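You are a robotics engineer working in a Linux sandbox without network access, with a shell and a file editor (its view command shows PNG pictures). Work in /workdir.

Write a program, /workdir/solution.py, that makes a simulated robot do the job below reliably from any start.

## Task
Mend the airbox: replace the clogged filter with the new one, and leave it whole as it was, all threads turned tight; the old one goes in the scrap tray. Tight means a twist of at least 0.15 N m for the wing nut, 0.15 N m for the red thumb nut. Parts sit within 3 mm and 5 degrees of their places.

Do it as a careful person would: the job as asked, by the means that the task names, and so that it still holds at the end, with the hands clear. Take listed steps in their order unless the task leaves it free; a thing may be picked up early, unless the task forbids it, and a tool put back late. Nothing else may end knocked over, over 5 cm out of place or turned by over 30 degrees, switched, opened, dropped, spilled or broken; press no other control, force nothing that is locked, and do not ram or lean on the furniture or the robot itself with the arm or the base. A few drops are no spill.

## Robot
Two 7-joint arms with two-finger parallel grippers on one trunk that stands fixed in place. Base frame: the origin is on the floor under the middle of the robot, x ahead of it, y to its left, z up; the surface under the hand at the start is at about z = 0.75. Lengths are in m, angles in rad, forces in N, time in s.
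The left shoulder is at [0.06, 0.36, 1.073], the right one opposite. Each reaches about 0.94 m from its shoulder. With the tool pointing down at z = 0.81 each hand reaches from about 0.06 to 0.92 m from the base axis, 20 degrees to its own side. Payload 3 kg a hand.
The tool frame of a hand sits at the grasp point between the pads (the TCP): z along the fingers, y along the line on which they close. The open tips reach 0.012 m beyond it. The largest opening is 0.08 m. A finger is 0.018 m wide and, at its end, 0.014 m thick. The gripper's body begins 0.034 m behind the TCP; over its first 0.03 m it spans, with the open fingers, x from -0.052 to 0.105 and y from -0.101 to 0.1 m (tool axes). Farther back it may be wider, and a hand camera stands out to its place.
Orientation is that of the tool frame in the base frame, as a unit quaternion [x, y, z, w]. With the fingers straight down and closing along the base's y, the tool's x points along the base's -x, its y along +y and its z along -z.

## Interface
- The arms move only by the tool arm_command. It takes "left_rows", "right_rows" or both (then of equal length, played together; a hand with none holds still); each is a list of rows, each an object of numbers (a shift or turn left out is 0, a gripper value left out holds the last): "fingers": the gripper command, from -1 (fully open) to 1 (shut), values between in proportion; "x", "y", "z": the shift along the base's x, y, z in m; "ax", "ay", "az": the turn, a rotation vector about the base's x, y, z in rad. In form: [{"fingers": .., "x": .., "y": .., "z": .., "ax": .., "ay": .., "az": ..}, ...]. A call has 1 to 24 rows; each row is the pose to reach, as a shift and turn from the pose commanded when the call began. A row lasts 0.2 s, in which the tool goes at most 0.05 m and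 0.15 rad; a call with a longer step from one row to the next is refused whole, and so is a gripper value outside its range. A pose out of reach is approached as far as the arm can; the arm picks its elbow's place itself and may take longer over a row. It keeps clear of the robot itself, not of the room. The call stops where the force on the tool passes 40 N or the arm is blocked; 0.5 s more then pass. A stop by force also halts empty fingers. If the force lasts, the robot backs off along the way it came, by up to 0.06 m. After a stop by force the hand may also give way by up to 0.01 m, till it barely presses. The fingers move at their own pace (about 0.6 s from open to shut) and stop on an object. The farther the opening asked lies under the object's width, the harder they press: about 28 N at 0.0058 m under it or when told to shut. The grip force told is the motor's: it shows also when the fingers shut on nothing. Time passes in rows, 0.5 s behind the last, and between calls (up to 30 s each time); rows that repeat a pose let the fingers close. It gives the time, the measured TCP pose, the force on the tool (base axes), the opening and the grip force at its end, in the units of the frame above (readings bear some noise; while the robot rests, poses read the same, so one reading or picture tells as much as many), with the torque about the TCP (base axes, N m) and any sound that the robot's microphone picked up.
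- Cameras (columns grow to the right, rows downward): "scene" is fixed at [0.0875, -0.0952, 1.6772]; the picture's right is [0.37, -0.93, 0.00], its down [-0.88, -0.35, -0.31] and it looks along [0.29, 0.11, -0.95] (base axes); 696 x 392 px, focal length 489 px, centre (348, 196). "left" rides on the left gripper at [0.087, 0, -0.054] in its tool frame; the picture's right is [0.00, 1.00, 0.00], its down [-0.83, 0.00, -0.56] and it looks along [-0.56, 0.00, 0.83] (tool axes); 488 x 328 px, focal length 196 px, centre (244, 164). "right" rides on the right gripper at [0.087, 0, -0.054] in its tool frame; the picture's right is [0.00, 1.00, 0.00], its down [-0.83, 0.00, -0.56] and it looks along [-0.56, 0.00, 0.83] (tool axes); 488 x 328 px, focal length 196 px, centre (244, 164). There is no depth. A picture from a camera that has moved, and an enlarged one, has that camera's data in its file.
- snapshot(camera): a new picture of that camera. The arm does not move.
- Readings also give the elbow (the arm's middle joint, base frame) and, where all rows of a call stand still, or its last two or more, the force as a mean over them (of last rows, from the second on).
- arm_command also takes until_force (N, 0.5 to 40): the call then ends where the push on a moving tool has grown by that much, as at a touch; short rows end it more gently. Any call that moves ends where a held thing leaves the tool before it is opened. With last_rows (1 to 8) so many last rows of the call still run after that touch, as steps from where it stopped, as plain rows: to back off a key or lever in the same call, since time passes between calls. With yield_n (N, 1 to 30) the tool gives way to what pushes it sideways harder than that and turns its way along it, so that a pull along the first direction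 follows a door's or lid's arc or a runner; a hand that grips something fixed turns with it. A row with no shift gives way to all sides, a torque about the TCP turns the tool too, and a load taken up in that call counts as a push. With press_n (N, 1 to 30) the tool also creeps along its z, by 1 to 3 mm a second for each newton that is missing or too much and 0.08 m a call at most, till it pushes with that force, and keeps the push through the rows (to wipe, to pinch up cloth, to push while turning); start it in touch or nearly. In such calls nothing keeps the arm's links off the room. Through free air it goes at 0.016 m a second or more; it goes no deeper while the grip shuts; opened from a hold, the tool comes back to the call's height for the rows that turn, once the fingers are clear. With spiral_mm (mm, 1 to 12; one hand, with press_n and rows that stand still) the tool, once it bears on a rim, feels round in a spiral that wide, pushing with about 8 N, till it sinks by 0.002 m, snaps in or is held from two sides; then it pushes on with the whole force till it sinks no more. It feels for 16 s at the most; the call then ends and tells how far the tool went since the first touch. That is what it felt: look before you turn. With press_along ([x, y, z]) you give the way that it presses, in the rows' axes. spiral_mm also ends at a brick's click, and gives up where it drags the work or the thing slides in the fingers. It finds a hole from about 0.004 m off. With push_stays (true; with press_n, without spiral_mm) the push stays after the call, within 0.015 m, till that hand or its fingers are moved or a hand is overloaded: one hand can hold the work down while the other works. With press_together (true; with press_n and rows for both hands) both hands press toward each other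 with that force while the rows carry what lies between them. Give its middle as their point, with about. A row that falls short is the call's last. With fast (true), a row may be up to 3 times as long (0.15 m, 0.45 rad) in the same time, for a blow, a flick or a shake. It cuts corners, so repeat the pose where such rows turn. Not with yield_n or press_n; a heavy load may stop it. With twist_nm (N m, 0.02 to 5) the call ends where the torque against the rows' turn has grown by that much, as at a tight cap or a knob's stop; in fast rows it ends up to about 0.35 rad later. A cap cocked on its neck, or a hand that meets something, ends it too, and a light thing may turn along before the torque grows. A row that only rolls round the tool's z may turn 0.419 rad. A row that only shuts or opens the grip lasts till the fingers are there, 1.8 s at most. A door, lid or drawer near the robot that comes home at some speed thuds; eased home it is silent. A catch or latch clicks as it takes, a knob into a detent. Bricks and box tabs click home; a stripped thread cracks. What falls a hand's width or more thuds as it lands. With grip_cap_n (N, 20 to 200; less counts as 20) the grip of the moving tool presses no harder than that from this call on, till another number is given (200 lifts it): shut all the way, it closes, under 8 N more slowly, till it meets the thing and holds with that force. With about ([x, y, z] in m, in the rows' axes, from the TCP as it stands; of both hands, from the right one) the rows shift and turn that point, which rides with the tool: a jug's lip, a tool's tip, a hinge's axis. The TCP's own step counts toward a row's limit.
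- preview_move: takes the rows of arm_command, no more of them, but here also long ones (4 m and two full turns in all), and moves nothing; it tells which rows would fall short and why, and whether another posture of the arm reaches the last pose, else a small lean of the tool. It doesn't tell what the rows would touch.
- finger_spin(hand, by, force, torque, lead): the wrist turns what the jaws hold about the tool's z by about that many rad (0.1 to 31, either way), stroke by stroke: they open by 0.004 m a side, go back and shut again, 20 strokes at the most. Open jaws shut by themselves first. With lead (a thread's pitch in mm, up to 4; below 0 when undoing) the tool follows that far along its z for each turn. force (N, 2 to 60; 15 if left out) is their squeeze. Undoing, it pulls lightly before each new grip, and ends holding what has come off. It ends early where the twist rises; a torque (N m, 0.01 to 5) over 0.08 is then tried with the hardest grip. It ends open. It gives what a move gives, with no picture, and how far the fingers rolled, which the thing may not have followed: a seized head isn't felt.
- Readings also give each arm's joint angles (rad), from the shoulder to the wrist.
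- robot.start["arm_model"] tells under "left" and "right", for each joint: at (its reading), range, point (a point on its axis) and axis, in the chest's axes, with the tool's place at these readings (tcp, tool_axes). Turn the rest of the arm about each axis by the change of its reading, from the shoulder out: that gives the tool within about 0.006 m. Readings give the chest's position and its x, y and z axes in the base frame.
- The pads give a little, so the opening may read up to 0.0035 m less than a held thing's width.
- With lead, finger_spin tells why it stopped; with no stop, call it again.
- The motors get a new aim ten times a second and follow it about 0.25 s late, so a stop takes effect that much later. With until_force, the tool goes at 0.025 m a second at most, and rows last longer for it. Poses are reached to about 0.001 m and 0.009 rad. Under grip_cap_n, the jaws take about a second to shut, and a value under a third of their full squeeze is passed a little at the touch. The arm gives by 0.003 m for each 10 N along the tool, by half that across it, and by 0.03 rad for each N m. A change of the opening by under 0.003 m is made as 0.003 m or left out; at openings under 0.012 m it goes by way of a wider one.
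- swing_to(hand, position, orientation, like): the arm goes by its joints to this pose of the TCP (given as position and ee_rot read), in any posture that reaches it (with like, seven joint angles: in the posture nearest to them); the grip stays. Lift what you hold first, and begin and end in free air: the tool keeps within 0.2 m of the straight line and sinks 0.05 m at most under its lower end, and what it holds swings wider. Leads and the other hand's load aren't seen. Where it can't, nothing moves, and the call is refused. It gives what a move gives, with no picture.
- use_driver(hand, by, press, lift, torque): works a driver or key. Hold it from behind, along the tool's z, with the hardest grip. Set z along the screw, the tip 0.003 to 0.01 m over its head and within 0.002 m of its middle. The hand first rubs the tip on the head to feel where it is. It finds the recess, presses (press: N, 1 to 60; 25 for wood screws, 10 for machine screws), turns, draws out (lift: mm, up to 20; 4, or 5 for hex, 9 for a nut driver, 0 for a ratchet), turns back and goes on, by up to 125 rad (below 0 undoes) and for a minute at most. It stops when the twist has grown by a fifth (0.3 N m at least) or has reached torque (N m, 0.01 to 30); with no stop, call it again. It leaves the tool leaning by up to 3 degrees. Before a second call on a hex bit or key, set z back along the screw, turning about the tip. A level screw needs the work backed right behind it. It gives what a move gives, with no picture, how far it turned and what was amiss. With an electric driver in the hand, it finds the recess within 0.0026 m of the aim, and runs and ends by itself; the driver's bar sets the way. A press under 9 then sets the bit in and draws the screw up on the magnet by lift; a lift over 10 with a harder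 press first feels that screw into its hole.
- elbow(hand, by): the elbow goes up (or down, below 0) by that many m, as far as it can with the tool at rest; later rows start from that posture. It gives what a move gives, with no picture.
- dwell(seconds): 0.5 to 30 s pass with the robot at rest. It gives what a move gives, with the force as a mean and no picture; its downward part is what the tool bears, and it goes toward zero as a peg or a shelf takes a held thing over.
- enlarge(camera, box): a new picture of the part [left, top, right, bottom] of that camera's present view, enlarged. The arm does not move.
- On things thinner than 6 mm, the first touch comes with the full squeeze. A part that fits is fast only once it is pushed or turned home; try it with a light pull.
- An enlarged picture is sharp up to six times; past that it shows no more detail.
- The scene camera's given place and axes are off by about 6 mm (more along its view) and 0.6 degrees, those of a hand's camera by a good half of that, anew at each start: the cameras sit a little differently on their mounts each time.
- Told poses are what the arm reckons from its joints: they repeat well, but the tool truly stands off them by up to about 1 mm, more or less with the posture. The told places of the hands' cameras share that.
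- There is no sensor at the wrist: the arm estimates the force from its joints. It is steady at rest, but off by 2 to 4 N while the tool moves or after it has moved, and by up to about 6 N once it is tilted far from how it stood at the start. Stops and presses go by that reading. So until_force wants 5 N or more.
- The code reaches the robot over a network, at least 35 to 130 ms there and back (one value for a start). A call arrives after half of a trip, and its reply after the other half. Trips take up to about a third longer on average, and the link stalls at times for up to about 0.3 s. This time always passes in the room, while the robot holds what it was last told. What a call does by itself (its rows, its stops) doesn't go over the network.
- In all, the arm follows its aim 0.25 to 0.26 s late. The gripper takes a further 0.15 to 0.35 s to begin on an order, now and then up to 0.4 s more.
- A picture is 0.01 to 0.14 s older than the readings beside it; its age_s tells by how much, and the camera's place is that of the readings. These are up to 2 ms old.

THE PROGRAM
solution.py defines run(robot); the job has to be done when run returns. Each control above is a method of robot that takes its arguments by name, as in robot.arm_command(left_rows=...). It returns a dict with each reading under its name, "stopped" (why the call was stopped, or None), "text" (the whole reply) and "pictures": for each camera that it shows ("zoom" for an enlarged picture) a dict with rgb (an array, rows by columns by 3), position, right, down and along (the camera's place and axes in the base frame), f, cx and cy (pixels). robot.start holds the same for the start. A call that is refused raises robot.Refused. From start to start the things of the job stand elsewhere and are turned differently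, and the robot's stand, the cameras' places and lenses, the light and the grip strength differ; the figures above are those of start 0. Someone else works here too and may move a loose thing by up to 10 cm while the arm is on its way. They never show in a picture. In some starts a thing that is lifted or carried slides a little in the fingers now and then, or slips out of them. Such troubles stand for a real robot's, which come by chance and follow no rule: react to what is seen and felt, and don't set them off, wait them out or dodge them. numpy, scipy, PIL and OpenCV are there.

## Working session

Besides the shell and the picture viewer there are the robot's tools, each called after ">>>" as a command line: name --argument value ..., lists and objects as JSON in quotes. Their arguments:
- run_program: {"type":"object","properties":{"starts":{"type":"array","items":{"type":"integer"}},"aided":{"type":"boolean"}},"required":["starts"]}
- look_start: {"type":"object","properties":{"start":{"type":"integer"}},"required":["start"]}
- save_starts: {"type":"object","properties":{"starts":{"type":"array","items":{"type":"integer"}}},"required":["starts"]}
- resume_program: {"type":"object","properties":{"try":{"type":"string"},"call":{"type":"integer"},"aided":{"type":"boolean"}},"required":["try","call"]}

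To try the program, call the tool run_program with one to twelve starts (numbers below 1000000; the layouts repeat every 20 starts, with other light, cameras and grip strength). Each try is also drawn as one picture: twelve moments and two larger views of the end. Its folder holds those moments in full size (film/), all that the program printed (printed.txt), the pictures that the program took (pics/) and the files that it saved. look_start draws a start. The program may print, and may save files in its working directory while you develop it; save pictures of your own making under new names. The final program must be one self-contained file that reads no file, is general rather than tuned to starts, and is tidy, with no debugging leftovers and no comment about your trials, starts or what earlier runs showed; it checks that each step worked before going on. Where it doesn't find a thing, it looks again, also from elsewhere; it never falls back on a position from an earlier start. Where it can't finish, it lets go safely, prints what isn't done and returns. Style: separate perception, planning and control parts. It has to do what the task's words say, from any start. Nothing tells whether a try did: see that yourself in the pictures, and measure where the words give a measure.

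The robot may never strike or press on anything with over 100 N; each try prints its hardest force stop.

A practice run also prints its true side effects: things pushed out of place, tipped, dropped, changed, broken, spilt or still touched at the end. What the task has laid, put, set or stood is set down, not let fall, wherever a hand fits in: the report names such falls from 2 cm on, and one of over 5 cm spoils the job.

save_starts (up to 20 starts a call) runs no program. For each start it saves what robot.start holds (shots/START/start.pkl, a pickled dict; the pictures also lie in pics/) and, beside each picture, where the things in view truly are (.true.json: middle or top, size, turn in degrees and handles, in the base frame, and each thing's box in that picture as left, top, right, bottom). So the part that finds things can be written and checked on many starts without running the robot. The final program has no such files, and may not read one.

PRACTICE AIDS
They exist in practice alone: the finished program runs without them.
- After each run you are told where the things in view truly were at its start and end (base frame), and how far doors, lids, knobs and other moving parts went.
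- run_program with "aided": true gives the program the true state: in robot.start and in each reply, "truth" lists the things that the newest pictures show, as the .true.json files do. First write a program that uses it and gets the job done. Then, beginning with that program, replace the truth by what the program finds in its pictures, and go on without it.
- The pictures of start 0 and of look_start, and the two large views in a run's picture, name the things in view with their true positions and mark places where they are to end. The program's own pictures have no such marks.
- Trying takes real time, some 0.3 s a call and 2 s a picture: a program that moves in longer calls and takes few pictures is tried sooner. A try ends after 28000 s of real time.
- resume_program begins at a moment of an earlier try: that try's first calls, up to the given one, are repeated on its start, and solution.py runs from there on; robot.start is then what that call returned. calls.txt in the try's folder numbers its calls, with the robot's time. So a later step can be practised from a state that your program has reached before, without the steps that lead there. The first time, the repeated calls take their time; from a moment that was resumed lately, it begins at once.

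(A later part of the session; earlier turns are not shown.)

```bash
cd /workdir && cat src/1_geometry.py src/2_models.py
```

```text
from contextlib import suppress
from functools import partial
from itertools import islice, product

import cv2
import numpy as np
from scipy.spatial import cKDTree
from scipy.spatial.transform import Rotation

# ----------------------------------------------------------------------------
# Geometry
# ----------------------------------------------------------------------------


def turn(vector):
    """Rotation matrix of a rotation vector."""
    return cv2.Rodrigues(np.asarray(vector, float))[0]


def turn_vector(matrix):
    return Rotation.from_matrix(matrix).as_rotvec()


def wrap(angle, period=2 * np.pi):
    return (angle + period / 2) % period - period / 2


class Pose:
    """A rigid frame: origin p, axes as the columns of R."""

    def __init__(self, p=(0, 0, 0), R=None):
        self.p = np.array(p, float)
        self.R = np.eye(3) if R is None else np.array(R, float)

    @staticmethod
    def level(x, y, z, yaw=0.0):
        return Pose((x, y, z), turn((0, 0, yaw)))

    def __mul__(self, other):
        return Pose(self.p + self.R @ other.p, self.R @ other.R)

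    def inverse(self):
        return Pose(-self.R.T @ self.p, self.R.T)

    def apply(self, points):
        return np.asarray(points, float) @ self.R.T + self.p

    def local(self, points):
        return (np.asarray(points, float) - self.p) @ self.R

    def moved(self, shift=(0, 0, 0), spin=(0, 0, 0)):
        """Shifted along, and turned in place about, the outer axes."""
        return Pose(self.p + shift, turn(spin) @ self.R)

    @property
    def yaw(self):
        """Heading of the y axis, 0 along the outer y."""
        return float(np.arctan2(-self.R[0, 1], self.R[1, 1]))

    @property
    def tilt(self):
        return float(np.arccos(np.clip(self.R[2, 2], -1, 1)))


DOWN = np.diag([-1.0, 1.0, -1.0])
UP = np.array([0.0, 0.0, 1.0])


def hand_pose(position, yaw, pitch=0.0):
    """Fingers down, rolled to the yaw and pitched about their closing line; a pitch over 0 raises the camera."""
    return Pose(position, turn((0, 0, yaw)) @ turn((0, pitch, 0)) @ DOWN)


def pitch_of(hand):
    return float(np.arctan2(hand.R[2, 0], -hand.R[2, 2]))


# ----------------------------------------------------------------------------
# Part models: solids, and the edges that they show in a picture
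# ----------------------------------------------------------------------------


def ring(radius, z, centre=(0, 0), count=48):
    """Points and tangents of a level circle."""
    a = (np.arange(count) + 0.5) * 2 * np.pi / count
    points = np.c_[centre[0] + radius * np.cos(a), centre[1] + radius * np.sin(a), np.full(count, z)]
    return points, np.c_[-np.sin(a), np.cos(a), np.zeros(count)]


def line(a, b, count=10):
    a, b = np.array(a, float), np.array(b, float)
    share = (np.arange(count) + 0.5) / count
    return a + share[:, None] * (b - a), np.tile((b - a) / np.linalg.norm(b - a), (count, 1))


def joined(edges):
    return np.vstack([e[0] for e in edges]), np.vstack([e[1] for e in edges])


def outline(half_x, half_y, corner, z, count=30):
    """Points and tangents of a level rectangle with round corners."""
    x, y = half_x - corner, half_y - corner
    edges = [line((s * half_x, -y, z), (s * half_x, y, z), count) for s in (-1, 1)]
    edges += [line((-x, s * half_y, z), (x, s * half_y, z), count) for s in (-1, 1)]
    points, tangents = ring(corner, z, count=16)
    points[:, :2] += np.sign(points[:, :2]) * (x, y)
    return joined(edges + [(points, tangents)])


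def corner_distance(beyond):
    """Distance from a solid, given how far a point lies beyond each of its faces."""
    return np.linalg.norm(np.maximum(beyond, 0), axis=-1) + np.minimum(beyond.max(-1), 0)


class Cylinder:
    def __init__(self, radius, low, high, centre=(0, 0), bore=0.0, flanks=0):
        self.radius, self.low, self.high, self.bore = radius, low, high, bore
        self.centre, self.flank_count = np.array(centre, float), flanks
        self.hull = np.vstack([ring(radius, z, centre, 16)[0] for z in (low, high)])

    def contains(self, q, grow):
        r = np.hypot(q[..., 0] - self.centre[0], q[..., 1] - self.centre[1])
        inside = (r < self.radius + grow) & (q[..., 2] > self.low - grow) & (q[..., 2] < self.high + grow)
        return inside & (r >= self.bore - grow) if self.bore else inside

    def distance(self, q):
        out = np.hypot(q[..., 0] - self.centre[0], q[..., 1] - self.centre[1]) - self.radius
        return corner_distance(np.stack([out, np.maximum(q[..., 2] - self.high, self.low - q[..., 2])], -1))

    def flanks(self, eye):
        """The two straight lines of the outline as seen from the eye."""
        d = eye[:2] - self.centre
        if not self.flank_count or np.hypot(*d) < 1.5 * self.radius:
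            return []
        spread = np.arccos(self.radius / np.hypot(*d))
        feet = [self.centre + self.radius * np.array([np.cos(a), np.sin(a)])
                for a in np.arctan2(d[1], d[0]) + np.array([-spread, spread])]
        return [line((*f, self.low), (*f, self.high), self.flank_count) for f in feet]


class Box:
    def __init__(self, low, high):
        self.low, self.high = np.minimum(low, high), np.maximum(low, high)
        self.hull = np.array(list(product(*zip(self.low, self.high))))

    def contains(self, q, grow):
        return ((q > self.low - grow) & (q < self.high + grow)).all(-1)

    def distance(self, q):
        return corner_distance(np.maximum(self.low - q, q - self.high))

    def flanks(self, eye):
        return []


class Model:
    """A thing in its own frame, with the origin in the middle of its underside.

    symmetry is the least turn that leaves it alike (None if it is round);
    tint names its colour, which shows at the paint points;
    rests are the ways in which it may lie after a fall: (tilt, roll about its own axis, headings to try);
    marks are further lines that tell it from other things, and make up its detailed model.
    """

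    def __init__(self, solids, edges, symmetry=None, tint=None, paint=None, rests=(), marks=()):
        self.solids, self.edges, self.rests = solids, joined(edges), rests
        self.detailed = Model(solids, [*edges, *marks], symmetry, tint, paint, rests) if marks else self
        self.symmetry, self.tint, self.paint = symmetry, tint, paint
        self.hull = np.vstack([solid.hull for solid in solids] or [self.edges[0]])
        self.height = self.hull[:, 2].max()
        self.radius = np.hypot(self.hull[:, 0], self.hull[:, 1]).max()
        self.middle = self.height / 2 * UP

    def lowest(self, pose):
        return pose.apply(self.hull)[:, 2].min()

    def lying_at(self, point, rests):
        """Poses with the middle at the point, for each of the rests."""
        attitudes = [turn(2 * np.pi * k / count * UP) @ turn((0, tilt, 0)) @ turn(roll * UP)
                     for tilt, roll, count in rests for k in range(count)]
        return [Pose(point - axes @ self.middle, axes) for axes in attitudes]

    def grounded(self, pose, level):
        """The pose, raised or lowered until its lowest point is on the level."""
        return pose.moved((level - self.lowest(pose)) * UP)

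    def settled(self, pose):
        """The pose, turned about the middle to the tilt of a rest if one is near."""
        error, hinge = min((rest[0] - pose.tilt for rest in self.rests), key=abs), np.cross(UP, pose.R[:, 2])
        axes = turn(error * (abs(error) < 0.09) * hinge / (np.linalg.norm(hinge) + 1e-9)) @ pose.R
        return Pose(pose.apply(self.middle) - axes @ self.middle, axes)

    def hides(self, pose, points, eye, grow):
        """Which of the points this thing, at that pose, hides from the eye."""
        points, eye = pose.local(points), pose.local(eye)
        way = eye - points
        length = np.linalg.norm(way, axis=1, keepdims=True)
        steps = np.r_[np.arange(0.0008, 0.02, 0.0008), np.arange(0.02, 0.2, 0.0025)]
        q = points[:, None] + (way / length)[:, None] * np.minimum(steps, length)[..., None]
        hidden = np.zeros(len(points), bool)
        for solid in self.solids:
            hidden |= solid.contains(q, grow).any(1)
        return hidden

    def near_sight(self, pose, point, radius, eye):
        """Could this thing, at that pose, hide any of the ball round the point?"""
        way = eye - point
        share = np.clip((pose.p - point) @ way / (way @ way), 0, 1)
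        return np.linalg.norm(point + share * way - pose.p) < radius + np.linalg.norm(self.hull, axis=1).max()

    def facing_edges(self, pose, eye):
        """The edge points and tangents (own frame) that the thing does not hide itself."""
        flanks = [f for solid in self.solids for f in solid.flanks(pose.local(eye))]
        points, tangents = joined([self.edges] + flanks)
        keep = ~self.hides(pose, pose.apply(points), eye, -0.0003)
        return points[keep], tangents[keep]

    def seen_edges(self, pose, view):
        """Those of the facing edges that the view shows."""
        points, tangents = self.facing_edges(pose, view.pose.p)
        keep = view.shows(pose.apply(points))
        for other, where in view.blockers:
            if (other.detailed is not self.detailed and keep.any()
                    and other.near_sight(where, pose.p, self.radius + self.height, view.pose.p)):
                keep[keep] = ~other.hides(where, pose.apply(points[keep]), view.pose.p, 0.0004)
        return points[keep], tangents[keep]


def fingers_model(opening):
    """Both fingers in the tool frame, as blocks that step outward toward the hand."""
    blocks = [(0.0, 0.015, -0.007, 0.0125), (0.003, 0.021, -0.013, -0.002),
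              (0.006, 0.027, -0.022, -0.008), (0.003, 0.029, -0.045, -0.02)]
    solids = [Box((-0.0095, side * (opening / 2 + inner), back), (0.0095, side * (opening / 2 + outer), front))
              for side in (-1, 1) for inner, outer, back, front in blocks]
    return Model(solids, [ring(0.001, 0)])


BENCH = 0.75
RIM = 0.07
STUD_Y = 0.08
SIDE_STUD_TOP = 0.086
MIDDLE_STUD_TOP = 0.09


def walls(half_x, half_y, thickness, height):
    return [Box((s * half_x, -half_y + 0.01, 0), (s * (half_x - thickness), half_y - 0.01, height)) for s in (-1, 1)] + \
           [Box((-half_x + 0.01, s * half_y, 0), (half_x - 0.01, s * (half_y - thickness), height)) for s in (-1, 1)]


def cover_model():
    solids = [Box((-0.067, -0.102, 0), (0.067, 0.102, 0.004)), Cylinder(0.027, 0.004, 0.03, flanks=8),
              Cylinder(0.025, 0.004, 0.032)]
    knob = [ring(0.027, 0.004), ring(0.027, 0.03), ring(0.025, 0.032)]
    ribs = [line((s * x, -0.083, 0.0045), (s * x, 0.083, 0.0045), 20) for s in (-1, 1) for x in (0.036, 0.046, 0.056)]
    holes = [ring(0.0037, 0.004, (0, y), 12) for y in (-STUD_Y, STUD_Y)]
    rests = [(0, 0, 72)] + [(tilt, roll, 48) for tilt in (0.2, 0.45, 0.7) for roll in (0, np.pi / 2)]
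    return Model(solids, [outline(0.07, 0.1048, 0.013, 0.004), *knob], symmetry=np.pi, rests=rests,
                 marks=ribs + holes + 2 * knob)


def housing_model():
    solids = walls(0.07, 0.105, 0.004, RIM)
    edges = [outline(0.07, 0.105, 0.013, RIM, 16), outline(0.066, 0.101, 0.009, RIM, 16)]
    for centre in ((0, -STUD_Y), (0, STUD_Y)):
        solids += [Cylinder(0.003, 0.068, SIDE_STUD_TOP - 0.001, centre, flanks=12), Cylinder(0.0075, 0.004, 0.067, centre)]
        edges += [ring(0.002, SIDE_STUD_TOP, centre, 16), ring(0.0065, 0.068, centre, 20), ring(0.0075, 0.067, centre, 20)]
    return Model(solids, edges, symmetry=np.pi)


def stud_model():
    """The free end of a stud, with the origin on its tip."""
    return Model([Cylinder(0.003, -0.011, -0.001, flanks=14)], [ring(0.002, 0, count=24)])


def thumb_nut_model():
    solids = [Cylinder(0.012, 0.006, 0.017, flanks=8), Cylinder(0.011, 0.006, 0.018), Cylinder(0.008, 0, 0.006, flanks=5)]
    edges = [ring(0.011, 0.018), ring(0.012, 0.017), ring(0.012, 0.006), ring(0.008, 0, count=32)]
    paint = np.vstack([ring(0.01, z, count=10)[0] for z in (0.008, 0.017)])
    rests = [(0, 0, 1), (1.45, 0, 24), (1.08, 0, 24), (np.pi, 0, 1)]
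    return Model(solids, edges, tint="red", paint=paint, rests=rests)


def wing_nut_model():
    solids = [Cylinder(0.0065, 0.0003, 0.0075, bore=0.0032, flanks=5)]
    edges = [ring(0.0065, 0.0075, count=24), ring(0.0032, 0.007, count=16), ring(0.0065, 0.0003, count=24)]
    for side in (-1, 1):
        solids.append(Box((-0.00075, side * 0.0056, 0.0029), (0.00075, side * 0.0169, 0.016)))
        for x in (-0.00075, 0.00075):
            corners = [(x, side * y, z) for y, z in ((0.0056, 0.0029), (0.0169, 0.0029), (0.0169, 0.016), (0.0056, 0.016))]
            edges += [line(a, b, 8) for a, b in zip(corners, corners[1:] + corners[:1])]
    paint = np.array([(0, side * y, z) for side in (-1, 1) for y in (0.008, 0.014) for z in (0.006, 0.012)])
    rests = [(0, 0, 24), (2.11, 0, 24), (np.pi, 0, 24)] + [(np.pi / 2, roll, 24) for roll in (-0.38, 0, 0.38, np.pi / 2)]
    return Model(solids, edges, symmetry=np.pi, tint="brass", paint=paint, rests=rests)


def plate_model():
    solids = [Cylinder(0.0402, 0, 0.0026), Cylinder(0.0131, 0.003, 0.0146, flanks=5), Cylinder(0.0126, 0.003, 0.015)]
    edges = [ring(0.0402, 0.0026, count=72), ring(0.0131, 0.0026, count=32), ring(0.0131, 0.0146, count=32),
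             ring(0.0126, 0.015, count=32), ring(0.004, 0.015, count=16)]
    rests = [(0, 0, 1), (0.2, 0, 8), (0.4, 0, 12), (0.6, 0, 16), (0.85, 0, 20), (1.1, 0, 24), (1.35, 0, 24),
             (1.6, 0, 24), (2.9, 0, 8), (np.pi, 0, 1)]
    return Model(solids, edges, rests=rests, marks=[ring(0.0402, 0, count=72), ring(0.004, 0, count=24)])


def filter_model(tint=None):
    edges = [ring(0.0411, 0.058), ring(0.025, 0.058), ring(0.0411, 0.0545), ring(0.0411, 0)]
    return Model([Cylinder(0.0411, 0, 0.058, bore=0.025, flanks=8)], edges, tint=tint,
                 paint=ring(0.033, 0.058, count=16)[0], rests=[(0, 0, 1), (0.25, 0, 8), (np.pi / 2, 0, 36)])


def tray_model():
    paint = np.array([(x, y, 0.02) for x in np.linspace(-0.05, 0.05, 4) for y in np.linspace(-0.05, 0.05, 4)])
    return Model(walls(0.0625, 0.0625, 0.003, 0.03), [outline(0.0625, 0.0625, 0.008, 0.03, 16)],
                 symmetry=np.pi / 2, tint="blue", paint=paint)


def leaflet_model():
    foot, top, side = np.array([-0.094, 0, 0]), np.array([0.092, 0, 0.265]), np.array([0, 0.21, 0])
    edges = [line(foot - side, foot + side, 40)]
    edges += [line(foot + s * side, (foot + top) / 2 + s * side, 20) for s in (-1, 1)]
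    return Model([], edges, symmetry=2 * np.pi)
```

```bash
cd /workdir && sed -n 1,470p src/6_job.py
```

```text
# ----------------------------------------------------------------------------
# Looking: where the camera goes, and what its pictures tell about the world
# ----------------------------------------------------------------------------

SURVEY = [(0.42, -0.2, 1.1, 0, 0.3), (0.42, 0.03, 1.1, 0, 0.3), (0.36, -0.1, 1.15, 0, 0.15), (0.48, 0.12, 1.1, 0.5, 0.3),
          (0.4, -0.18, 1.12, -0.5, 0.3)]
SEEN = 0.48  # the least likeness of a thing that is really there


class Eyes:
    def __init__(self, camera, pilot):
        self.camera, self.pilot, self.arm, self.world = camera, pilot, pilot.arm, pilot.world

    def view(self):
        world, tool = self.world, self.arm.pose
        riders = [(fingers_model(self.arm.opening), tool)]
        if world.held:
            riders.append((world.held.model, tool * world.hold))
        return self.camera.view(riders, [(thing.model, pose) for thing, pose in world.obstacles()])

    def survey(self):
        """Find the closed box, calibrate the camera on it, and find all else on the bench."""
        arm, world = self.arm, self.world
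        for count in (2, 5, 5):
            arm.move(np.r_[arm.aim.p[:2], 1.12, 0, 0])
            views = []
            for place in SURVEY[:count]:
                arm.move(place)
                views.append(self.view())
            box, score = find_closed_box(world.cover.model, views)
            if score > SEEN and self.calibrate_on(box, views) and self.find_surroundings(views):
                for part in world.parts:
                    if part is not world.new_filter:
                        world.put_inside(part)
                return
        raise Failure("the airbox and the things round it were not all found")

    def calibrate_on(self, box, far_views):
        arm, world = self.arm, self.world
        views = {0: list(far_views), 1: [], 2: []}
        for y, z, quarters in ((0, 0.18, 0), (0, 0.09, 0), (0, 0.09, 2), (0, 0.09, 1), (STUD_Y, 0.07, 0), (-STUD_Y, 0.07, 0)):
            yaw = box.yaw + quarters * np.pi / 2
            if abs(yaw - arm.aim_yaw) > 1:
                arm.roll(yaw)
            arm.move(np.r_[box.apply((0, y, z)), yaw, 0])
            view = self.view()
            views[quarters] += [view, self.camera.close_up(view, box.apply((0, 0, 0.02)), 0.045)]
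        error, box, score = calibrate(views[0], views[2], views[1], world.cover.model, box)
        note("calibrated", error.p * 1000, score)
        if score > 0.27:
            self.camera.error, world.housing.pose = error, box.moved((0, 0, -RIM))
        return score > 0.27

    def find_surroundings(self, views):
        world, box = self.world, self.world.housing.pose
        tray, tray_score = find_coloured(world.tray.model, views, BENCH)
        new_filter, filter_score = find_coloured(world.new_filter.model, views, BENCH)
        if min(tray_score, filter_score) < SEEN:
            return False
        corner, corner_score = find_bench_corner(views, box, tray)
        leaflet, leaflet_score = search(world.leaflet.model, views, Pose(box.p + (0.28, 0, 0)), 0.18, 0.35)
        note("surroundings", tray_score, filter_score, corner_score, leaflet_score)
        if corner_score < 0.12 or leaflet_score < 0.25:
            return False
        world.tray.pose, world.new_filter.pose, world.corner, world.leaflet.pose = tray, new_filter, corner, leaflet
        return True

    def close_ups(self, view, thing, pose):
        """The view, with enlarged pictures of what tells most about the thing's place."""
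        world = self.world
        if thing is world.housing:
            balls = [(pose.apply((0, y, 0.076)), 0.02) for y in (-STUD_Y, STUD_Y)]
        elif thing is world.cover:
            balls = [(pose.apply((0, 0, 0.02)), 0.04)]
        else:
            balls = [(pose.apply((0, 0, 0.7 * thing.model.height)), thing.model.radius + 0.008)] * (thing is not world.tray)
        return [view] + [self.camera.close_up(view, *ball) for ball in balls if view.shows(ball[0])]

    def sight(self, thing, view=None, span=0.012, swing=0.35):
        """Look for the thing on its level, near where it is thought to be, and note its pose. True if it is seen."""
        world, view = self.world, view or self.view()

        def stud_unseen(pose):
            tips = pose.apply([(0, y, SIDE_STUD_TOP) for y in (-STUD_Y, STUD_Y)])
            return float(thing is world.housing and not view.sample(view.clear(), tips).all())

        def near(views, guess):
            return search(thing.model, views, guess, 0.004, 0.003 / thing.model.radius, 0.0005)

        wide = search(thing.model, [view], thing.pose, span, np.pi if thing is world.wing_nut else swing, handicap=stud_unseen)
        pose, score = max(wide, near([view], thing.pose), key=lambda f: f[1])
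        if score > 0.2:
            pose, score = near(self.close_ups(view, thing, pose), pose)
        note("sight", thing, pose, score)
        unmoved = np.linalg.norm(pose.p - thing.pose.p) < 0.003 and abs(wrap(pose.yaw - thing.pose.yaw)) < 0.03
        seen = score > SEEN - 0.12 * unmoved
        if seen:
            world.update(thing, pose)
        return seen

    def locate(self, thing, view=None):
        """Update the thing's pose. True if it was where it was thought to be, so that the hand has not moved."""
        if self.sight(thing, view):
            return True
        self.hunt(thing)
        return False

    def check_box(self):
        """See where the box stands now."""
        box = self.world.housing.pose
        self.pilot.travel((*box.apply((0.02, 0, 0.17)), box.yaw, 0))
        if not self.sight(self.world.box, span=0.02):
            self.hunt(self.world.box)

    def look_round(self, point, radius):
        """See that the loose things within the radius of the point stand where they were left; seek those that do not."""
        view = None
        for thing in self.world.loose_near(point, radius):
            if not (view and view.shows(thing.middle, 40) and self.sight(thing, view)):
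                view = next(self.views_of(thing, thing.middle, (0.2, 0.25)), None)
                if view and not self.sight(thing, view):
                    view = None
                    with suppress(Lost):
                        self.hunt(thing)

    def hunt(self, thing):
        """Look from several places for a thing that is not where it was, or may not lie as it did."""
        world = self.world
        note("HUNT", thing)
        print(f"Looking for the {thing.name}.")
        if thing in (world.box, world.housing, world.tray):
            found = self.hunt_standing(thing)
        elif thing in world.inside:
            found = self.hunt_standing(world.box) and self.examine(thing, thing.middle) or self.hunt_part(thing)
        else:
            found = self.hunt_part(thing)
        if not found:
            raise Lost(thing, "was not found")

    def hunt_standing(self, thing):
        """For a thing that can only have been shifted and turned on the bench."""
        return any(self.sight(thing, view, 0.13, np.pi) for view in self.views_of(thing, thing.middle, (0.19, 0.24)))

    def hunt_part(self, part):
        """For a part that may lie anywhere and anyhow."""
        tried = []
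        for point, count in plan_search(self.world, part):
            views = list(islice(self.views_of(part, point, (0.2, 0.25)), count))
            for clue, axis in (self.colour_clues if part.model.tint else self.shape_clues)(part, views, point):
                if sum(np.linalg.norm(clue - other) < 0.016 + 0.3 * part.model.radius for other in tried) < 2:
                    tried.append(clue)
                    if self.examine(part, clue, axis):
                        return True
        return False

    def views_of(self, thing, point, heights, axis=UP):
        """Views down on the point, from one side after the other."""
        places = plan_lookouts(self.world, thing, point, heights, axis)[:6]
        with suppress(Blocked):
            while places:
                del places[:self.pilot.travel_to_any(places) + 1]
                yield self.view()

    def patches(self, part, view, z):
        """Places on the level z where the view shows patches of the part's colour that nothing known accounts for."""
        known = [(thing.model, pose) for thing, pose in self.world.obstacles(part) if thing is not self.world.tray]
        area = np.pi * part.model.radius ** 2
        return blobs(view, part.model.tint, z, 0.04 * area, 4 * area, known)

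    def sees_in_housing(self, part):
        """Does the floor of the open housing show the part's colour, seen from over either end?"""
        world = self.world
        for y in (-0.05, 0.05):
            box = world.housing.pose
            self.pilot.travel((*box.apply((0.04, y, 0.17)), box.yaw, 0))
            patches = self.patches(part, self.view(), BENCH + 0.012)
            note("inside", part, [box.local(p).round(3).tolist() for p in patches], peek=True)
            if any(map(world.over_box, patches)):
                return True
        return False

    def colour_clues(self, part, views, point):
        """Where the views, which look at the point, show the part's colour: guesses at its middle and axis, likeliest first."""
        world = self.world
        for view in views:
            clues = [clue for place in self.patches(part, view, BENCH + part.model.middle[2])
                     for clue in world.rests_in_line(view.pose.p, place, part)]
            note("clues", part, np.round(clues, 3).tolist(), peek=True)
            clues = sorted((c for c in clues if world.has_room_for(part, c)), key=lambda c: np.linalg.norm(c - point))
            yield from product(clues[:3], [UP])

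    def shape_clues(self, part, views, point):
        """The same by the part's edges: flat on the bench, leaning on something, on its seat, or on top of other things."""
        world, model = self.world, part.model.detailed
        flat, leaning = ([model.grounded(pose, BENCH) for pose in model.lying_at(point, rests)]
                         for rests in (model.rests[:1], model.rests[1:]))
        seated = model.lying_at(world.seat(part).p + model.middle, model.rests[:1])
        on_top = np.arange(0.012, world.top_near(point, model.radius + 0.04, part) - BENCH + 0.013, 0.01)
        for guesses, span, heights in ((flat, 0.16, [0.002]), (seated, 0.09, [0, 0.008, 0.016]), (leaning, 0.12, [0.002]),
                                       (flat, 0.09, on_top)):
            if any(view.shows(guesses[0].p) for view in views):
                pose, score = search_lying(model, views, guesses, span, heights, 0.004, partial(world.could_lie, part))
                note("clues", part, pose, pose.tilt, span, score, peek=True)
                if score > 0.25:
                    yield pose.apply(model.middle), pose.R[:, 2]

    def examine(self, part, point, axis=UP):
        """Look at the point from several sides for the part, however it lies, and note its pose. True if it is there."""
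        world, model, views, marks = self.world, part.model.detailed, [], []
        span, sure = 0.012 + 0.3 * model.radius, 0.6 if model.tint else 0.44 if part is world.cover else 0.53
        heights = model.radius + np.array([0.08, 0.12, 0.17])
        for view in islice(self.views_of(part, point, heights, axis), 2 if model.tint else 3):
            patches = self.patches(part, view, point[2]) if part.small else []
            marks.append(next((p for p in patches if np.linalg.norm(p - point) < 0.05), point))
            radius = model.radius + span + np.linalg.norm(marks[-1] - point) / 2
            views.append(self.camera.close_up(view, (marks[-1] + point) / 2, radius))
        if not views:
            return False
        seen, miss = crossing([view.pose.p for view in views], marks)
        if len(views) > 1 and miss < 0.005 and np.linalg.norm(seen - point) < 0.06:
            point = np.r_[seen[:2], max(seen[2], BENCH + 0.006)]
        for _ in range(2):
            pose, score = search_lying(model, views, model.lying_at(point, model.rests), span, np.linspace(-0.6, 0.6, 9) * span,
                                       max(0.0015, model.radius / 30), partial(world.could_lie, part))
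            note("examined", part, pose, pose.tilt, point.round(4).tolist(), score)
            if score < 0.7 * sure or np.abs(pose.apply(model.middle) - point).max() < 0.5 * span:
                break
            point = pose.apply(model.middle)
        if score < sure - 0.08 * (part.small and abs(model.lowest(pose) - BENCH) < 0.005):
            return False
        if pose.tilt < 0.15:
            flat = Pose.level(*pose.p[:2], BENCH if abs(pose.p[2] - BENCH) < 0.003 else pose.p[2], pose.yaw)
            flat = refine(model, flat, views, ON_A_LEVEL if model.symmetry else ON_A_LEVEL_ROUND, 0.001)
            if likeness(model, flat, views)[0] > score - 0.04:
                pose = flat
        elif part.small:
            pose = model.settled(pose)
        world.found(part, pose)
        return True

    def measure_hold(self, view):
        """Find how the part lies in the fingers. True if it is seen there."""
        world, tool = self.world, self.arm.pose
        part = world.held
        views = self.close_ups(view, part, tool * world.hold)
        rolls = (-0.15, 0, 0.15) if part is world.wing_nut else [0]
        searches = [partial(search_in_hand, rolls=rolls, span=span) for span in (0.006, 0.016)]
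        for find in searches + [search_swung] * (part in (world.cover, world.plate)):
            pose, score = find(part.model, views, tool, world.hold)
            note("hold", part, pose, score, tool.inverse() * pose)
            if score > SEEN:
                world.hold = tool.inverse() * pose
                return True
        return False

    def measure_stud(self, view, tip):
        pose, score = search(stud_model(), [self.camera.close_up(view, tip, 0.01)], Pose(tip), 0.003, step=0.0003)
        note("stud", (pose.p - tip) * 1000, score)
        return pose.p if score > SEEN else tip

    def rise_of(self, nut):
        """How far the nut stands over its seat, seen from over it and after a quarter turn; None if it is not on its stud."""
        arm, seat = self.arm, Pose((*nut.pose.p[:2], self.world.seat(nut).p[2]), nut.pose.R)
        views = self.close_ups(self.view(), nut, seat)
        arm.roll(arm.aim_yaw + np.copysign(np.pi / 2, arm.middle_yaw - arm.aim_yaw))
        views += self.close_ups(self.view(), nut, seat)
        pose, score = search_on_stud(nut.model, views, seat, np.pi / 2)
        note("rise", nut, pose, score, pose.p[2] - seat.p[2])
        if score < SEEN or np.linalg.norm((pose.p - self.world.seat(nut).p)[:2]) > 0.004:
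            return None
        nut.pose = pose
        return pose.p[2] - seat.p[2]


# ----------------------------------------------------------------------------
# Handling: taking parts, setting them down and fitting them
# ----------------------------------------------------------------------------

ASKEW = 0.17  # a box that has turned by more is put back


class Hand:
    """Takes parts from where they were last seen, and sets them down by feel."""

    def __init__(self, pilot):
        self.pilot, self.arm, self.world = pilot, pilot.arm, pilot.world
        self.in_doubt = False  # whether the held part may lie in the fingers otherwise than thought

    def hover_over(self, part, failed=()):
        """Bring the hand to a little short of the best grip that it can get to. Gives that grip."""
        grips = [place for place, _ in plan_grips(self.world, part, failed)[:GRIPS_TRIED]]
        if not grips:
            raise Failure(f"the {part.name} lies where the hand cannot get at it")
        return grips[self.pilot.travel_to_any([backed(grip, HOVER) for grip in grips])]

    def close_in(self, grip):
        """Go on to the grip with the fingers ready. True if the hand got there; else it has gone back."""
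        arm = self.arm
        if arm.roll(grip[3]) and arm.move(backed(grip, 0.022), step=0.005, until_force=8):
            arm.settle_on(grip, step=0.004, until_force=8)
        if np.linalg.norm(arm.pose.p - grip[:3]) < 0.003:
            return True
        arm.move(backed(grip, HOVER))
        return False

    def grasp(self, part):
        """Grip the part and lift it clear. True if it is in the fingers; else the hand has gone back."""
        arm, world = self.arm, self.world
        if not self.pilot.seize(part, part.widths):
            arm.back_off(HOVER)
            return False
        under_studs = BENCH + MIDDLE_STUD_TOP - part.model.lowest(part.pose)
        lift = max(0.025, (under_studs + 0.012) * world.over_box(part.pose.p))
        self.in_doubt = part.pose.tilt > 0.15 or abs(arm.opening - part.width) > 0.0035
        world.take(part, gripped(part, arm.pose.inverse() * part.pose))
        self.pilot.checked(arm.back_off(lift, step=0.012))
        return True

    def let_go(self, level):
        """Open the fingers and rise. The part is taken to stand upright on the level, where it was left."""
        arm, world = self.arm, self.world
        part, pose = world.held, arm.pose * world.hold
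        part.pose, world.held = Pose.level(*pose.p[:2], level, pose.yaw), None
        arm.grip(0.008 if part.spread else max(part.ready, arm.opening + 0.01))
        arm.rise(HOVER)

    def gap_over(self, level):
        return self.world.held.model.lowest(self.arm.pose * self.world.hold) - level

    def press_down(self, level):
        """Lower the held part until it bears. Gives how far it then is over the level."""
        arm, checked = self.arm, self.pilot.checked
        if self.gap_over(level) < 0.006 or checked(arm.rise(0.004 - self.gap_over(level), 0.005, until_force=7)):
            checked(arm.rise(-0.0045 - self.gap_over(level), 0.0013, until_force=6))
        return self.gap_over(level)

    def set_down(self, point, yaw, leans=LEANS, tolerance=0.004):
        """Set the held part down on the point. True if it bore at just that height."""
        arm, world = self.arm, self.world
        self.pilot.travel(raised(setting_place(world.held, world.hold, point, yaw, leans), 0.035))
        gap = self.press_down(point[2])
        if gap > tolerance:
            self.pilot.checked(arm.rise(0.01))
            gap = self.press_down(point[2])
        note("down", world.held, gap, arm.place.round(3).tolist(), (arm.pose * world.hold).tilt)
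        if gap > tolerance:
            self.pilot.checked(arm.rise(HOVER))
            raise Blocked
        self.let_go(point[2])
        return gap < 0.004

    def park(self, avoid=()):
        """Set the held part down on a free spot. True if it stands there."""
        world, tried = self.world, []
        part = world.held
        while len(tried) < 4 and (spot := plan_parking(world, [*avoid, *tried]) or tried and plan_parking(world, avoid)):
            try:
                return self.set_down(*spot, tolerance=0.004 + 0.007 * (len(tried) + self.in_doubt))
            except Blocked:
                if world.held is None:
                    raise
                tried.append((spot[0], 0.07))
        raise Failure(f"there is no room to put the {part.name} down")

    def lay_flat(self, plate, grip, hold):
        """Take the plate, which stands on edge, by its top; stand it on a free spot, and lower it there onto its back."""
        arm, world, pilot = self.arm, self.world, self.pilot
        arm.grip(ROUND_WALL)
        pilot.travel(raised(grip, HOVER))
        note("pinch", plate, grip.round(3).tolist())
        if not self.close_in(grip):
            return
        if not pilot.seize(plate, (0.001, 0.006)):
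            arm.rise(HOVER)
            return
        world.take(plate, hold)
        pilot.checked(arm.rise(BENCH + MIDDLE_STUD_TOP + 0.012 - plate.model.lowest(arm.pose * hold), 0.008))
        if not (way := plan_laying(world)):
            raise Failure(f"there is no room to lay the {plate.name} down")
        pilot.travel(raised(way[0], 0.02))
        self.press_down(BENCH)
        note("stood", plate, self.gap_over(BENCH), arm.opening, peek=True)
        world.held, plate.pose = None, Pose(np.r_[(way[0] + way[1])[:2] / 2, BENCH])
        arm.grip(ROUND_WALL)
        arm.move(way[1], step=0.006, until_force=12)
        arm.rise(HOVER)
        note("laid", plate, peek=True)

    def turn_over(self, plate, start, grip):
        """Take the plate that stands on its boss to a free spot; after a leaning grip it is left to sink onto its back.

        False if it was not gripped.
        """
        arm, world, pilot = self.arm, self.world, self.pilot
        arm.grip(FULL_OPENING)
        pilot.travel(backed(start, HOVER))
        note("rim", plate, grip.round(3).tolist())
        if not (self.close_in(start) and arm.move(grip, step=0.004, until_force=8) and pilot.seize(plate, (0.06, 0.0795))):
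            arm.move(backed(start, HOVER))
            return False
        world.take(plate, arm.pose.inverse() * plate.pose)
        self.in_doubt = True
        pilot.checked(arm.back_off(0.03))
        self.park()
        return True

    def withdraw(self):
        """Set down what the hand still holds, and take the hand clear."""
        arm, world = self.arm, self.world
        if world.held:
            with suppress(Failure, Slipped):
                self.park()
        if world.held:
            arm.rise(BENCH - arm.pose.p[2], 0.005, until_force=7)
            self.let_go(BENCH)
        elif arm.squeeze > 10:
            arm.grip(arm.opening + 0.012)
        if world.corner is None or not self.pilot.try_travel(RESTS[arm.side]):
            arm.rise(max(BENCH + 0.24 - arm.pose.p[2], 0), until_force=15)

    def fetch(self, part):
        """Bring the part to where the other hand, which waits meanwhile, gets at it."""
        world = self.world
        other, world.side = world.side, self.arm.side
        try:
            self.arm.grip(part.ready)
            if self.close_in(self.hover_over(part)) and self.grasp(part):
                if part in world.nuts:  # this hand does not look, so it leaves standing a nut up to the other
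                    world.hold = part.usual_hold()
                self.park()
        except Slipped:
            self.let_go(BENCH)
        finally:
            self.withdraw()
            world.side = other


class Handler(Hand):
    """The working hand, which looks before and after all that it does. Its helper is the other hand."""

    def __init__(self, eyes, helper):
        super().__init__(eyes.pilot)
        self.eyes, self.helper = eyes, helper

    def make_room(self, part):
        """While the hand cannot get at the part: lay it flat, move a neighbour aside, or have the helper fetch it."""
        for room in (0.11, 0.15, 0.19, 0.22):
            if can_get_at(self.world, part):
                return
            tilt = part.pose.tilt * (part is self.world.plate)
            if STEEP < tilt < 2 and (pinch := plan_pinch(self.world, part)):
                self.lay_flat(part, *pinch)
                self.eyes.hunt(part)
            elif tilt > 2 and (rim_grip := plan_rim_grip(self.world, part)):
                if not self.turn_over(part, *rim_grip):
                    self.eyes.hunt(part)
            elif self.world.over_box(part.middle):
                raise Lost(part, "lies in the box, where the fingers do not get at it")
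            elif other := in_the_way(self.world, part):
                note("MAKE ROOM", other)
                self.set_aside(other, [(part.middle, room + other.model.radius)])
            else:
                note("MAKE ROOM helper")
                self.pilot.travel(RESTS[self.arm.side])
                self.helper.fetch(part)
                self.eyes.hunt(part)

    def reach_for(self, part, failed, roll=0.0):
        """Find the part and bring the open fingers round it. Gives the grip; those that do not work are added to the failed."""
```

```bash
cd /workdir && sed -n 470,940p src/6_job.py
```

```text
        """Find the part and bring the open fingers round it. Gives the grip; those that do not work are added to the failed."""
        arm, eyes, hunted = self.arm, self.eyes, bool(failed)
        for _ in range(6):
            self.make_room(part)
            if abs(arm.opening - part.ready) > 0.003:
                arm.grip(part.ready)
            if arm.askew:
                self.pilot.start_afresh()
            with suppress(Blocked):
                self.hover_over(part, failed)
                if part.pose.tilt > 0.05 or eyes.sight(part) or hunted:
                    grip = self.hover_over(part, failed) + (0, 0, 0, roll, 0)
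                    note("grip", part, grip.round(3).tolist())
                    if self.close_in(grip):
                        return grip
                    failed.append(grip)
            eyes.hunt(part)
            if part not in self.world.inside:
                eyes.look_round(part.middle, NEARBY)
            hunted = True
        raise Failure(f"the hand did not get round the {part.name}")

    def pick(self, part):
        failed = []
        for _ in range(4):
            grip = self.reach_for(part, failed)
            if self.grasp(part):
                return
            failed.append(grip)
            self.eyes.hunt(part)
        raise Failure(f"the {part.name} could not be gripped")

    def set_down(self, point, yaw, leans=LEANS, tolerance=0.004):
        """Set the held part down on the point, and see how it lies. True if it stands there as it was set."""
        world, eyes = self.world, self.eyes
        part = world.held
        try:
            self.pilot.travel(raised(setting_place(part, world.hold, point, yaw, leans), HOVER))
            pitch = upright_pitch(world.hold)
            sure = eyes.measure_hold(eyes.view()) and not self.in_doubt and abs(upright_pitch(world.hold)) < 0.3
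            if part is world.cover and abs(upright_pitch(world.hold) - pitch) > 0.15:  # its edge has met something
                raise Blocked
            sure &= super().set_down(point, yaw, leans, tolerance)
        except Blocked:
            eyes.measure_hold(eyes.view())
            eyes.look_round(point, NEARBY)
            raise
        if sure:
            return eyes.locate(part)
        if not eyes.examine(part, part.middle):
            eyes.hunt(part)
        return False

    def scrap(self):
        """Set the held part into the tray. True if it is seen in there."""
        world, eyes = self.world, self.eyes
        part, tray = world.held, world.tray
        for _ in range(4):
            self.pilot.travel((*tray.pose.p[:2], BENCH + 0.11, 0, 0))
            try:
                if eyes.locate(tray):
                    self.set_down(tray.pose.p + 0.004 * UP, 0.0)
                    eyes.locate(tray)
                    return world.in_tray(part)
            except Blocked:
                if world.held is None:
                    raise
        raise Failure(f"the {part.name} does not go into the tray")

    def empty_housing(self):
        """Tip out what lies on the housing's floor, and stand the housing back. Gives the point poured on."""
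        arm, pilot = self.arm, self.pilot
        if not (plan := plan_pouring(self.world)):
            raise Failure("there is no room to empty the housing")
        grip, way, point = plan
        note("pour", grip, [place.round(3).tolist() for place in way], point)
        arm.grip(ROUND_WALL)
        pilot.travel(backed(grip, HOVER))
        if self.close_in(grip):
            arm.grip(0.0)
            pilot.follow(way)
            arm.wait(1.5)
            note("poured", self.world.wing_nut, arm.place, arm.pose.R[:, 2], arm.joints, peek=True)
            if arm.opening < 0.002:
                raise Failure("the housing has slipped out of the fingers")
            if pilot.follow(way[-2::-1]) and arm.move(raised(grip, 0.025)):
                arm.rise(-0.028, 0.003, until_force=9)
            arm.grip(ROUND_WALL)
            arm.back_off(HOVER)
        return point

    def put_box_back(self, home):
        """Slide the closed box back by its knob if it has turned away from that pose."""
        arm, world = self.arm, self.world
        if abs(wrap(home.yaw - world.housing.pose.yaw)) > ASKEW:
            grip, box = self.reach_for(world.cover, []), world.housing.pose
            arm.grip(0.0)
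            arm.move(grip + np.r_[home.p - box.p, wrap(home.yaw - box.yaw), 0], step=0.005, until_force=15)
            arm.grip(world.cover.ready)
            arm.rise(HOVER)
            world.update(world.housing, Pose.level(*arm.pose.p, box.yaw + arm.yaw - grip[3]))
            note("put back", np.degrees([home.yaw, box.yaw]).round())
            self.eyes.check_box()

    def aim_at_stud(self):
        """Bring the held part over its stud, and measure both. Gives the stud's tip, or None if the part hides too much."""
        world, eyes = self.world, self.eyes
        part = world.held
        for _ in range(5):
            box = world.housing.pose
            over = world.stud_tip(part) + (box.R @ (0.08, 0, 0.05) if part is world.cover else 0.025 * UP)
            self.pilot.travel((*over + world.hold.p[2] * UP, box.yaw, 0))
            view = eyes.view()
            if not eyes.sight(world.box, view):
                if part is world.cover:
                    return None
                eyes.hunt(world.box)
            elif abs(wrap(world.housing.pose.yaw - box.yaw)) < 0.1:
                eyes.measure_hold(view)
                tip = world.stud_tip(part)
                return eyes.measure_stud(view, tip) if part in world.nuts else tip
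        raise Failure("the box does not stay in its place")

    def fit(self, level):
        """Put the held part over its stud and lower it to the level. False if it does not go on as it is held."""
        arm, world, checked = self.arm, self.world, self.pilot.checked
        part = world.held
        for spiral in (0.0015, 0.0025, 0.0035):
            tip = self.aim_at_stud() if fit_for_stud(part, world.hold) else None
            if tip is None or not fit_for_stud(part, world.hold):
                return False
            yaw = world.housing.pose.yaw - wrap((Pose(R=DOWN) * world.hold).yaw, np.pi) * (part is world.cover)
            place = setting_place(part, world.hold, tip, yaw)
            checked(arm.move(raised(place, 0.018)))
            entered = (checked(arm.move(raised(place, 0.009), until_force=8))
                       and checked(arm.settle_on(raised(place, 0.003), until_force=8))
                       and checked(arm.settle_on(raised(place, -0.004), until_force=6, step=0.0015)))
            gap = self.press_down(level) if entered else self.gap_over(level)
            note("fit", part, gap, (arm.pose.p - place[:3])[:2] * 1000)
            if gap > 0.002:
                checked(arm.feel_in(spiral))
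                gap = self.gap_over(level) if self.gap_over(level) < 0.002 else self.press_down(level)
                note("felt", part, gap, (arm.pose.p - place[:3])[:2] * 1000)
            if -0.0035 < gap < 0.002:
                return True
            checked(arm.rise(place[2] + 0.015 - arm.aim.p[2], 0.01))
        return False

    def install(self):
        """Fit the held part, or else set it aside to take it afresh. True if it is seen in its place."""
        world, eyes = self.world, self.eyes
        part = world.held
        level = world.seat(part).p[2] + LOOSE * (part in world.nuts)
        if self.in_doubt or not self.fit(level):
            self.in_doubt = True
            self.park()
            eyes.check_box()
            return False
        self.let_go(level)
        world.put_inside(part, part.pose)
        if part in world.nuts and eyes.rise_of(part) is None:
            eyes.hunt(part)
        elif part not in world.nuts:
            eyes.locate(part)
        return part in world.inside and abs(part.pose.p[2] - level) < 0.003

    def carry(self, part, deliver, good_enough=lambda: False):
        """Take the part and deliver it; take it again where that fails, unless it has come to lie well enough."""
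        for _ in range(10):
            try:
                self.pick(part)
                if deliver():
                    return
            except Slipped:
                note("SLIPPED", part, self.arm.pose.p, peek=True)
                self.let_go(BENCH)
                self.eyes.hunt(part)
            if good_enough():
                return
        raise Failure(f"the {part.name} could not be put in its place")

    def set_aside(self, part, avoid=()):
        self.carry(part, partial(self.park, avoid), partial(lies_aside, self.world, part, avoid))


# ----------------------------------------------------------------------------
# Threads
# ----------------------------------------------------------------------------

PITCH = 0.001 / (2 * np.pi)  # metres that a nut travels for each radian
LOOSE = 0.0062  # how high a nut lies over its seat when it is off the thread
SEATED = 0.0035  # the most that a seated nut may seem to stand over its seat
TIGHT = 0.15


class Spanner:
    """Turns nuts with the fingers. The box stands loose on the bench, so the hand leans on it while it twists hard."""

    def __init__(self, handler):
        self.handler, self.eyes, self.arm, self.world = handler, handler.eyes, handler.arm, handler.world

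    def reach(self, nut):
        """Bring the fingers round the nut. The wing nut is turned by its hub, with the wings between the fingers."""
        self.handler.reach_for(nut, [], np.pi / 2 * nut.flat_sided)

    def grip_point(self, nut, rise):
        return np.r_[nut.pose.p[:2], self.world.seat(nut).p[2] + nut.grip_z + np.clip(rise, 0, LOOSE)]

    def stroke(self, nut, way):
        """The hand's yaw at the start of the next stroke, and its sweep; way is 1 to undo, -1 to do up."""
        arm = self.arm
        if not nut.flat_sided:
            return arm.middle_yaw - 2 * way, 4.0 * way
        start = arm.middle_yaw - 0.8 * way
        start += wrap(arm.aim_yaw - start, np.pi)
        return start, arm.middle_yaw + way * np.pi / 2 - start

    def leave(self, nut):
        """Let go of the nut, and see where the box and the nut now are.

        Gives its rise, which is endless if it is off its stud.
        """
        arm = self.arm
        arm.grip(nut.ready)
        arm.rise(HOVER)
        yaw = arm.aim_yaw + np.pi / 2
        self.eyes.check_box()
        nut.pose = Pose.level(*nut.pose.p, yaw)
        for _ in range(3):
            self.handler.hover_over(nut)
            rise = self.eyes.rise_of(nut)
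            if rise is not None:
                return rise
            self.eyes.hunt(nut)
            if nut not in self.world.inside:
                return np.inf
        raise Failure(f"the {nut.name} is not seen on its stud")

    def pull(self):
        """The force that it takes to raise the gripped nut a little."""
        arm = self.arm
        before = arm.push
        arm.rise(0.004, 0.002)
        force = before - arm.push
        arm.rise(-0.004, 0.002)
        return force

    def unscrew(self, nut):
        """Turn the nut through the thread's whole length, until it looks and feels loose on its stud."""
        arm = self.arm
        for attempt in range(4):
            self.reach(nut)
            rise, (start, sweep) = 0.0, self.stroke(nut, 1)
            going = (arm.regrip(nut.ready, self.grip_point(nut, rise), start)
                     and arm.twist_through([0.0] + steps(0, 0.6, 0.08) + steps(0.6, sweep, 0.3), 15))
            arm.ease_off()
            while going and (rise := rise + sweep * PITCH) < LOOSE + 6 * PITCH:
                start, sweep = self.stroke(nut, 1)
                going = arm.regrip(nut.ready, self.grip_point(nut, rise + 2 * PITCH), start, sweep)
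            pull = self.pull() if going else np.inf
            note("pull", nut, pull)
            if self.leave(nut) > LOOSE - 0.002 and (pull < 5 + 0.5 * attempt or nut not in self.world.inside):
                return
        raise Failure(f"the {nut.name} does not come loose")

    def run_down(self, nut, rise, until):
        """Spin the free nut down to that rise, or until it resists. False if a stroke was stopped."""
        arm, felt = self.arm, []
        while rise > until + 0.3 * PITCH and not (len(felt) > 2 and min(felt[-2:]) > np.median(felt[:-2]) + 0.18):
            start, sweep = self.stroke(nut, -1)
            sweep = max(sweep, (until - rise) / PITCH)
            point = self.grip_point(nut, rise - 2 * PITCH)
            if rise < LOOSE - 2 * PITCH:
                going = arm.regrip(nut.ready, point, start, sweep, lean=4)
            else:
                going = arm.regrip(nut.ready, point, start) and arm.twist_through([0.0] + steps(0, sweep, 0.25), 6)
            if not going:
                return False
            rise += sweep * PITCH
            felt.append(arm.felt_twist())
        note("spun", nut, np.round(felt, 2).tolist(), arm.push)
        arm.ease_off()
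        return True

    def idle_twists(self, nut):
        """What the twist reads while the open hand rolls as it does in tightening."""
        arm, felt = self.arm, []
        arm.grip(nut.ready)
        for _ in range(6):
            arm.twist_through([-0.08] * 2)
            felt.append(arm.felt_twist())
        arm.roll(arm.aim_yaw + 0.48)
        return felt

    def take_hold(self, nut, rise):
        """Grip the nut afresh for tightening. Gives how far the hand can then roll."""
        self.arm.ease_off()
        start, sweep = self.stroke(nut, -1)
        self.arm.regrip(nut.ready, self.grip_point(nut, rise), start)
        return 0.4 - sweep

    def tighten(self, nut, rise):
        """Turn the nut in small steps until it resists. Gives the twist that it then bears."""
        arm, idle = self.arm, self.idle_twists(nut)
        felt, twists, zero, left = [], np.zeros(4), np.median(idle), 0.0
        while rise > -8 * PITCH and np.sum(twists > 0.1) < 20 and twists[-4:].mean() < (0.27 if nut.flat_sided else 0.19):
            if left <= 0:
                left = self.take_hold(nut, rise)
            angle = 0.07 if twists[-1] > 0.08 else 0.14
            if not arm.twist_through([-angle] * 2, 11):
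                break
            rise, left = rise - angle * PITCH, left - angle
            felt.append(arm.felt_twist())
            zero = np.median(idle + felt[:-8])
            twists = np.r_[np.zeros(4), felt - zero]
            note("step", nut, rise / PITCH, twists[-1], arm.twist, arm.push, arm.pose.p[2], peek=twists[-1] > 0.08)
            if arm.pose.p[2] < self.grip_point(nut, rise)[2] - 0.002:
                if not nut.flat_sided and twists[-3:].mean() > 0.08:
                    break
                left = 0.0
        twist = twists[-4:].mean()
        if not nut.flat_sided and twist < 0.26:
            twist = max(twist, self.wring(nut, zero))
        arm.ease_off()
        return twist

    def wring(self, nut, zero):
        """The last of the turn for a round nut.

        The pads pass on more twist the less the hand leans, and most in a brisk roll.
        """
        arm, twists = self.arm, []
        self.take_hold(nut, 0.0)
        for lean in (8, 7, 6, 5, 4, 3, 3):
            arm.twist_through([-0.08] * 2, lean)
            twists.append(arm.felt_twist() - zero)
            note("step", nut, 99.0, twists[-1], arm.twist, arm.push, arm.pose.p[2], peek=True)
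            if len(twists) > 3 and np.mean(twists[-4:]) > 0.25:
                break
        else:
            arm.twist_through([-0.25] * 2, 4)
            note("brisk", nut)
        return np.mean(twists[-4:])

    def screw_down(self, nut):
        """Gives the twist that the nut was tightened to, or None if it has to be put on its stud again."""
        rise, margin = LOOSE, 3.5 * PITCH
        for _ in range(4):
            self.reach(nut)
            twist = self.tighten(nut, min(rise, margin)) if self.run_down(nut, rise, margin) else 0.0
            note("done", nut, twist, peek=True)
            rise, margin = max(self.leave(nut), 0.0), 16 * PITCH
            if nut not in self.world.inside:
                return None
            if twist > TIGHT + 0.02:
                if rise < SEATED:
                    return twist
                self.unscrew(nut)
                return None
        if rise > SEATED:
            raise Failure(f"the {nut.name} does not screw down")
        return twist


# ----------------------------------------------------------------------------
# The job
# ----------------------------------------------------------------------------


class Job:
    """The right hand does the work; the left one waits aside until it has to fetch something."""

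    def __init__(self, robot):
        self.robot, self.world = robot, World()
        right, left = (Pilot(Arm(robot, side), self.world) for side in ("right", "left"))
        self.handler = Handler(Eyes(Camera(robot, "right"), right), Hand(left))
        self.spanner = Spanner(self.handler)
        self.undone = []

    def get_ready(self):
        """Take the left arm out of the way, and look the bench over."""
        left = self.handler.helper.arm
        left.move(np.r_[left.aim.p[:2], RESTS["left"][2], left.aim_yaw, 0])
        left.move(RESTS["left"])
        self.handler.eyes.survey()

    def take_off(self, part):
        if part in self.world.nuts:
            self.spanner.unscrew(part)
        if part is self.world.cover:  # it needs much room, and the camera sees little past it
            self.handler.eyes.look_round(part.middle, np.inf)
        self.handler.set_aside(part)

    def scrap(self, part):
        self.handler.carry(part, self.handler.scrap)

    def put_on(self, part):
        self.handler.carry(part, self.handler.install)

    def screw_on(self, nut):
        for _ in range(3):
            self.put_on(nut)
            home = self.world.housing.pose
            twist = self.spanner.screw_down(nut)
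            if nut in self.world.thumb_nuts:
                self.handler.put_box_back(home)
            if twist is not None:
                print(f"The {nut.name} bears {twist:.2f} N m.")
                if twist < TIGHT:
                    self.undone.append(f"tighten the {nut.name}")
                return
        raise Failure(f"the {nut.name} does not take its thread")

    def recover(self, nut):
        """Find a nut that may have fallen into the housing, which holds nothing else by now; if so, pour it out."""
        handler = self.handler
        for _ in range(3):
            handler.eyes.check_box()
            if not handler.eyes.sees_in_housing(nut):
                return handler.eyes.hunt(nut)
            nut.pose = Pose(handler.empty_housing())
        raise Failure(f"the {nut.name} does not come out of the housing")

    def steps_off(self, parts):
        """Steps, as (what is to be done, how), that take the parts off the box."""
        return [(f"put the {part.name} in the tray", partial(self.scrap, part)) if part is self.world.old_filter else
                (f"take off the {part.name}", partial(self.take_off, part)) for part in parts]

    def steps_on(self):
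        """The steps that make the box whole."""
        world = self.world
        return [(f"fit the {part.name}", partial(self.screw_on if part in world.nuts else self.put_on, part))
                for part in (world.new_filter, world.plate, world.wing_nut, world.cover, *world.thumb_nuts)]

    def steps(self):
        world = self.world
        off = (*world.thumb_nuts, world.cover, world.wing_nut, world.plate, world.old_filter)
        return [("find the parts", self.get_ready), *self.steps_off(off), *self.steps_on()]

    def steps_after_losing(self, nut):
        """The steps that are left when the nut may lie in the open box: all else has to come out first."""
        world = self.world
        world.inside = [part for part in world.inside if part is not nut]
        off = [part for part in (world.plate, world.old_filter, world.new_filter) if part in world.inside]
        return [*self.steps_off(off), (f"recover the {nut.name}", partial(self.recover, nut)), *self.steps_on()]

    def run(self):
        world, to_do, losses = self.world, self.steps(), 0
        try:
            while to_do:
                note("STEP", 13 - len(to_do))
                try:
                    to_do[0][1]()
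                    del to_do[0]
                    if world.old_filter not in world.inside and not world.in_tray(world.old_filter):  # it had to make room
                        to_do = self.steps_off([world.old_filter]) + to_do
                except Lost as loss:
                    if loss.thing is not world.wing_nut or (losses := losses + 1) > 2:
                        raise
                    to_do = self.steps_after_losing(loss.thing)
        except Exception as trouble:
            note("TROUBLE", traceback.format_exc())
            print(f"Stopped: {trouble}.")
        self.undone += [words for words, _ in to_do]
        print(f"Not done: {'; '.join(self.undone)}." if self.undone else "The airbox is mended.")
        with suppress(Failure, self.robot.Refused):
            self.handler.withdraw()


def run(robot):
    Job(robot).run()
```

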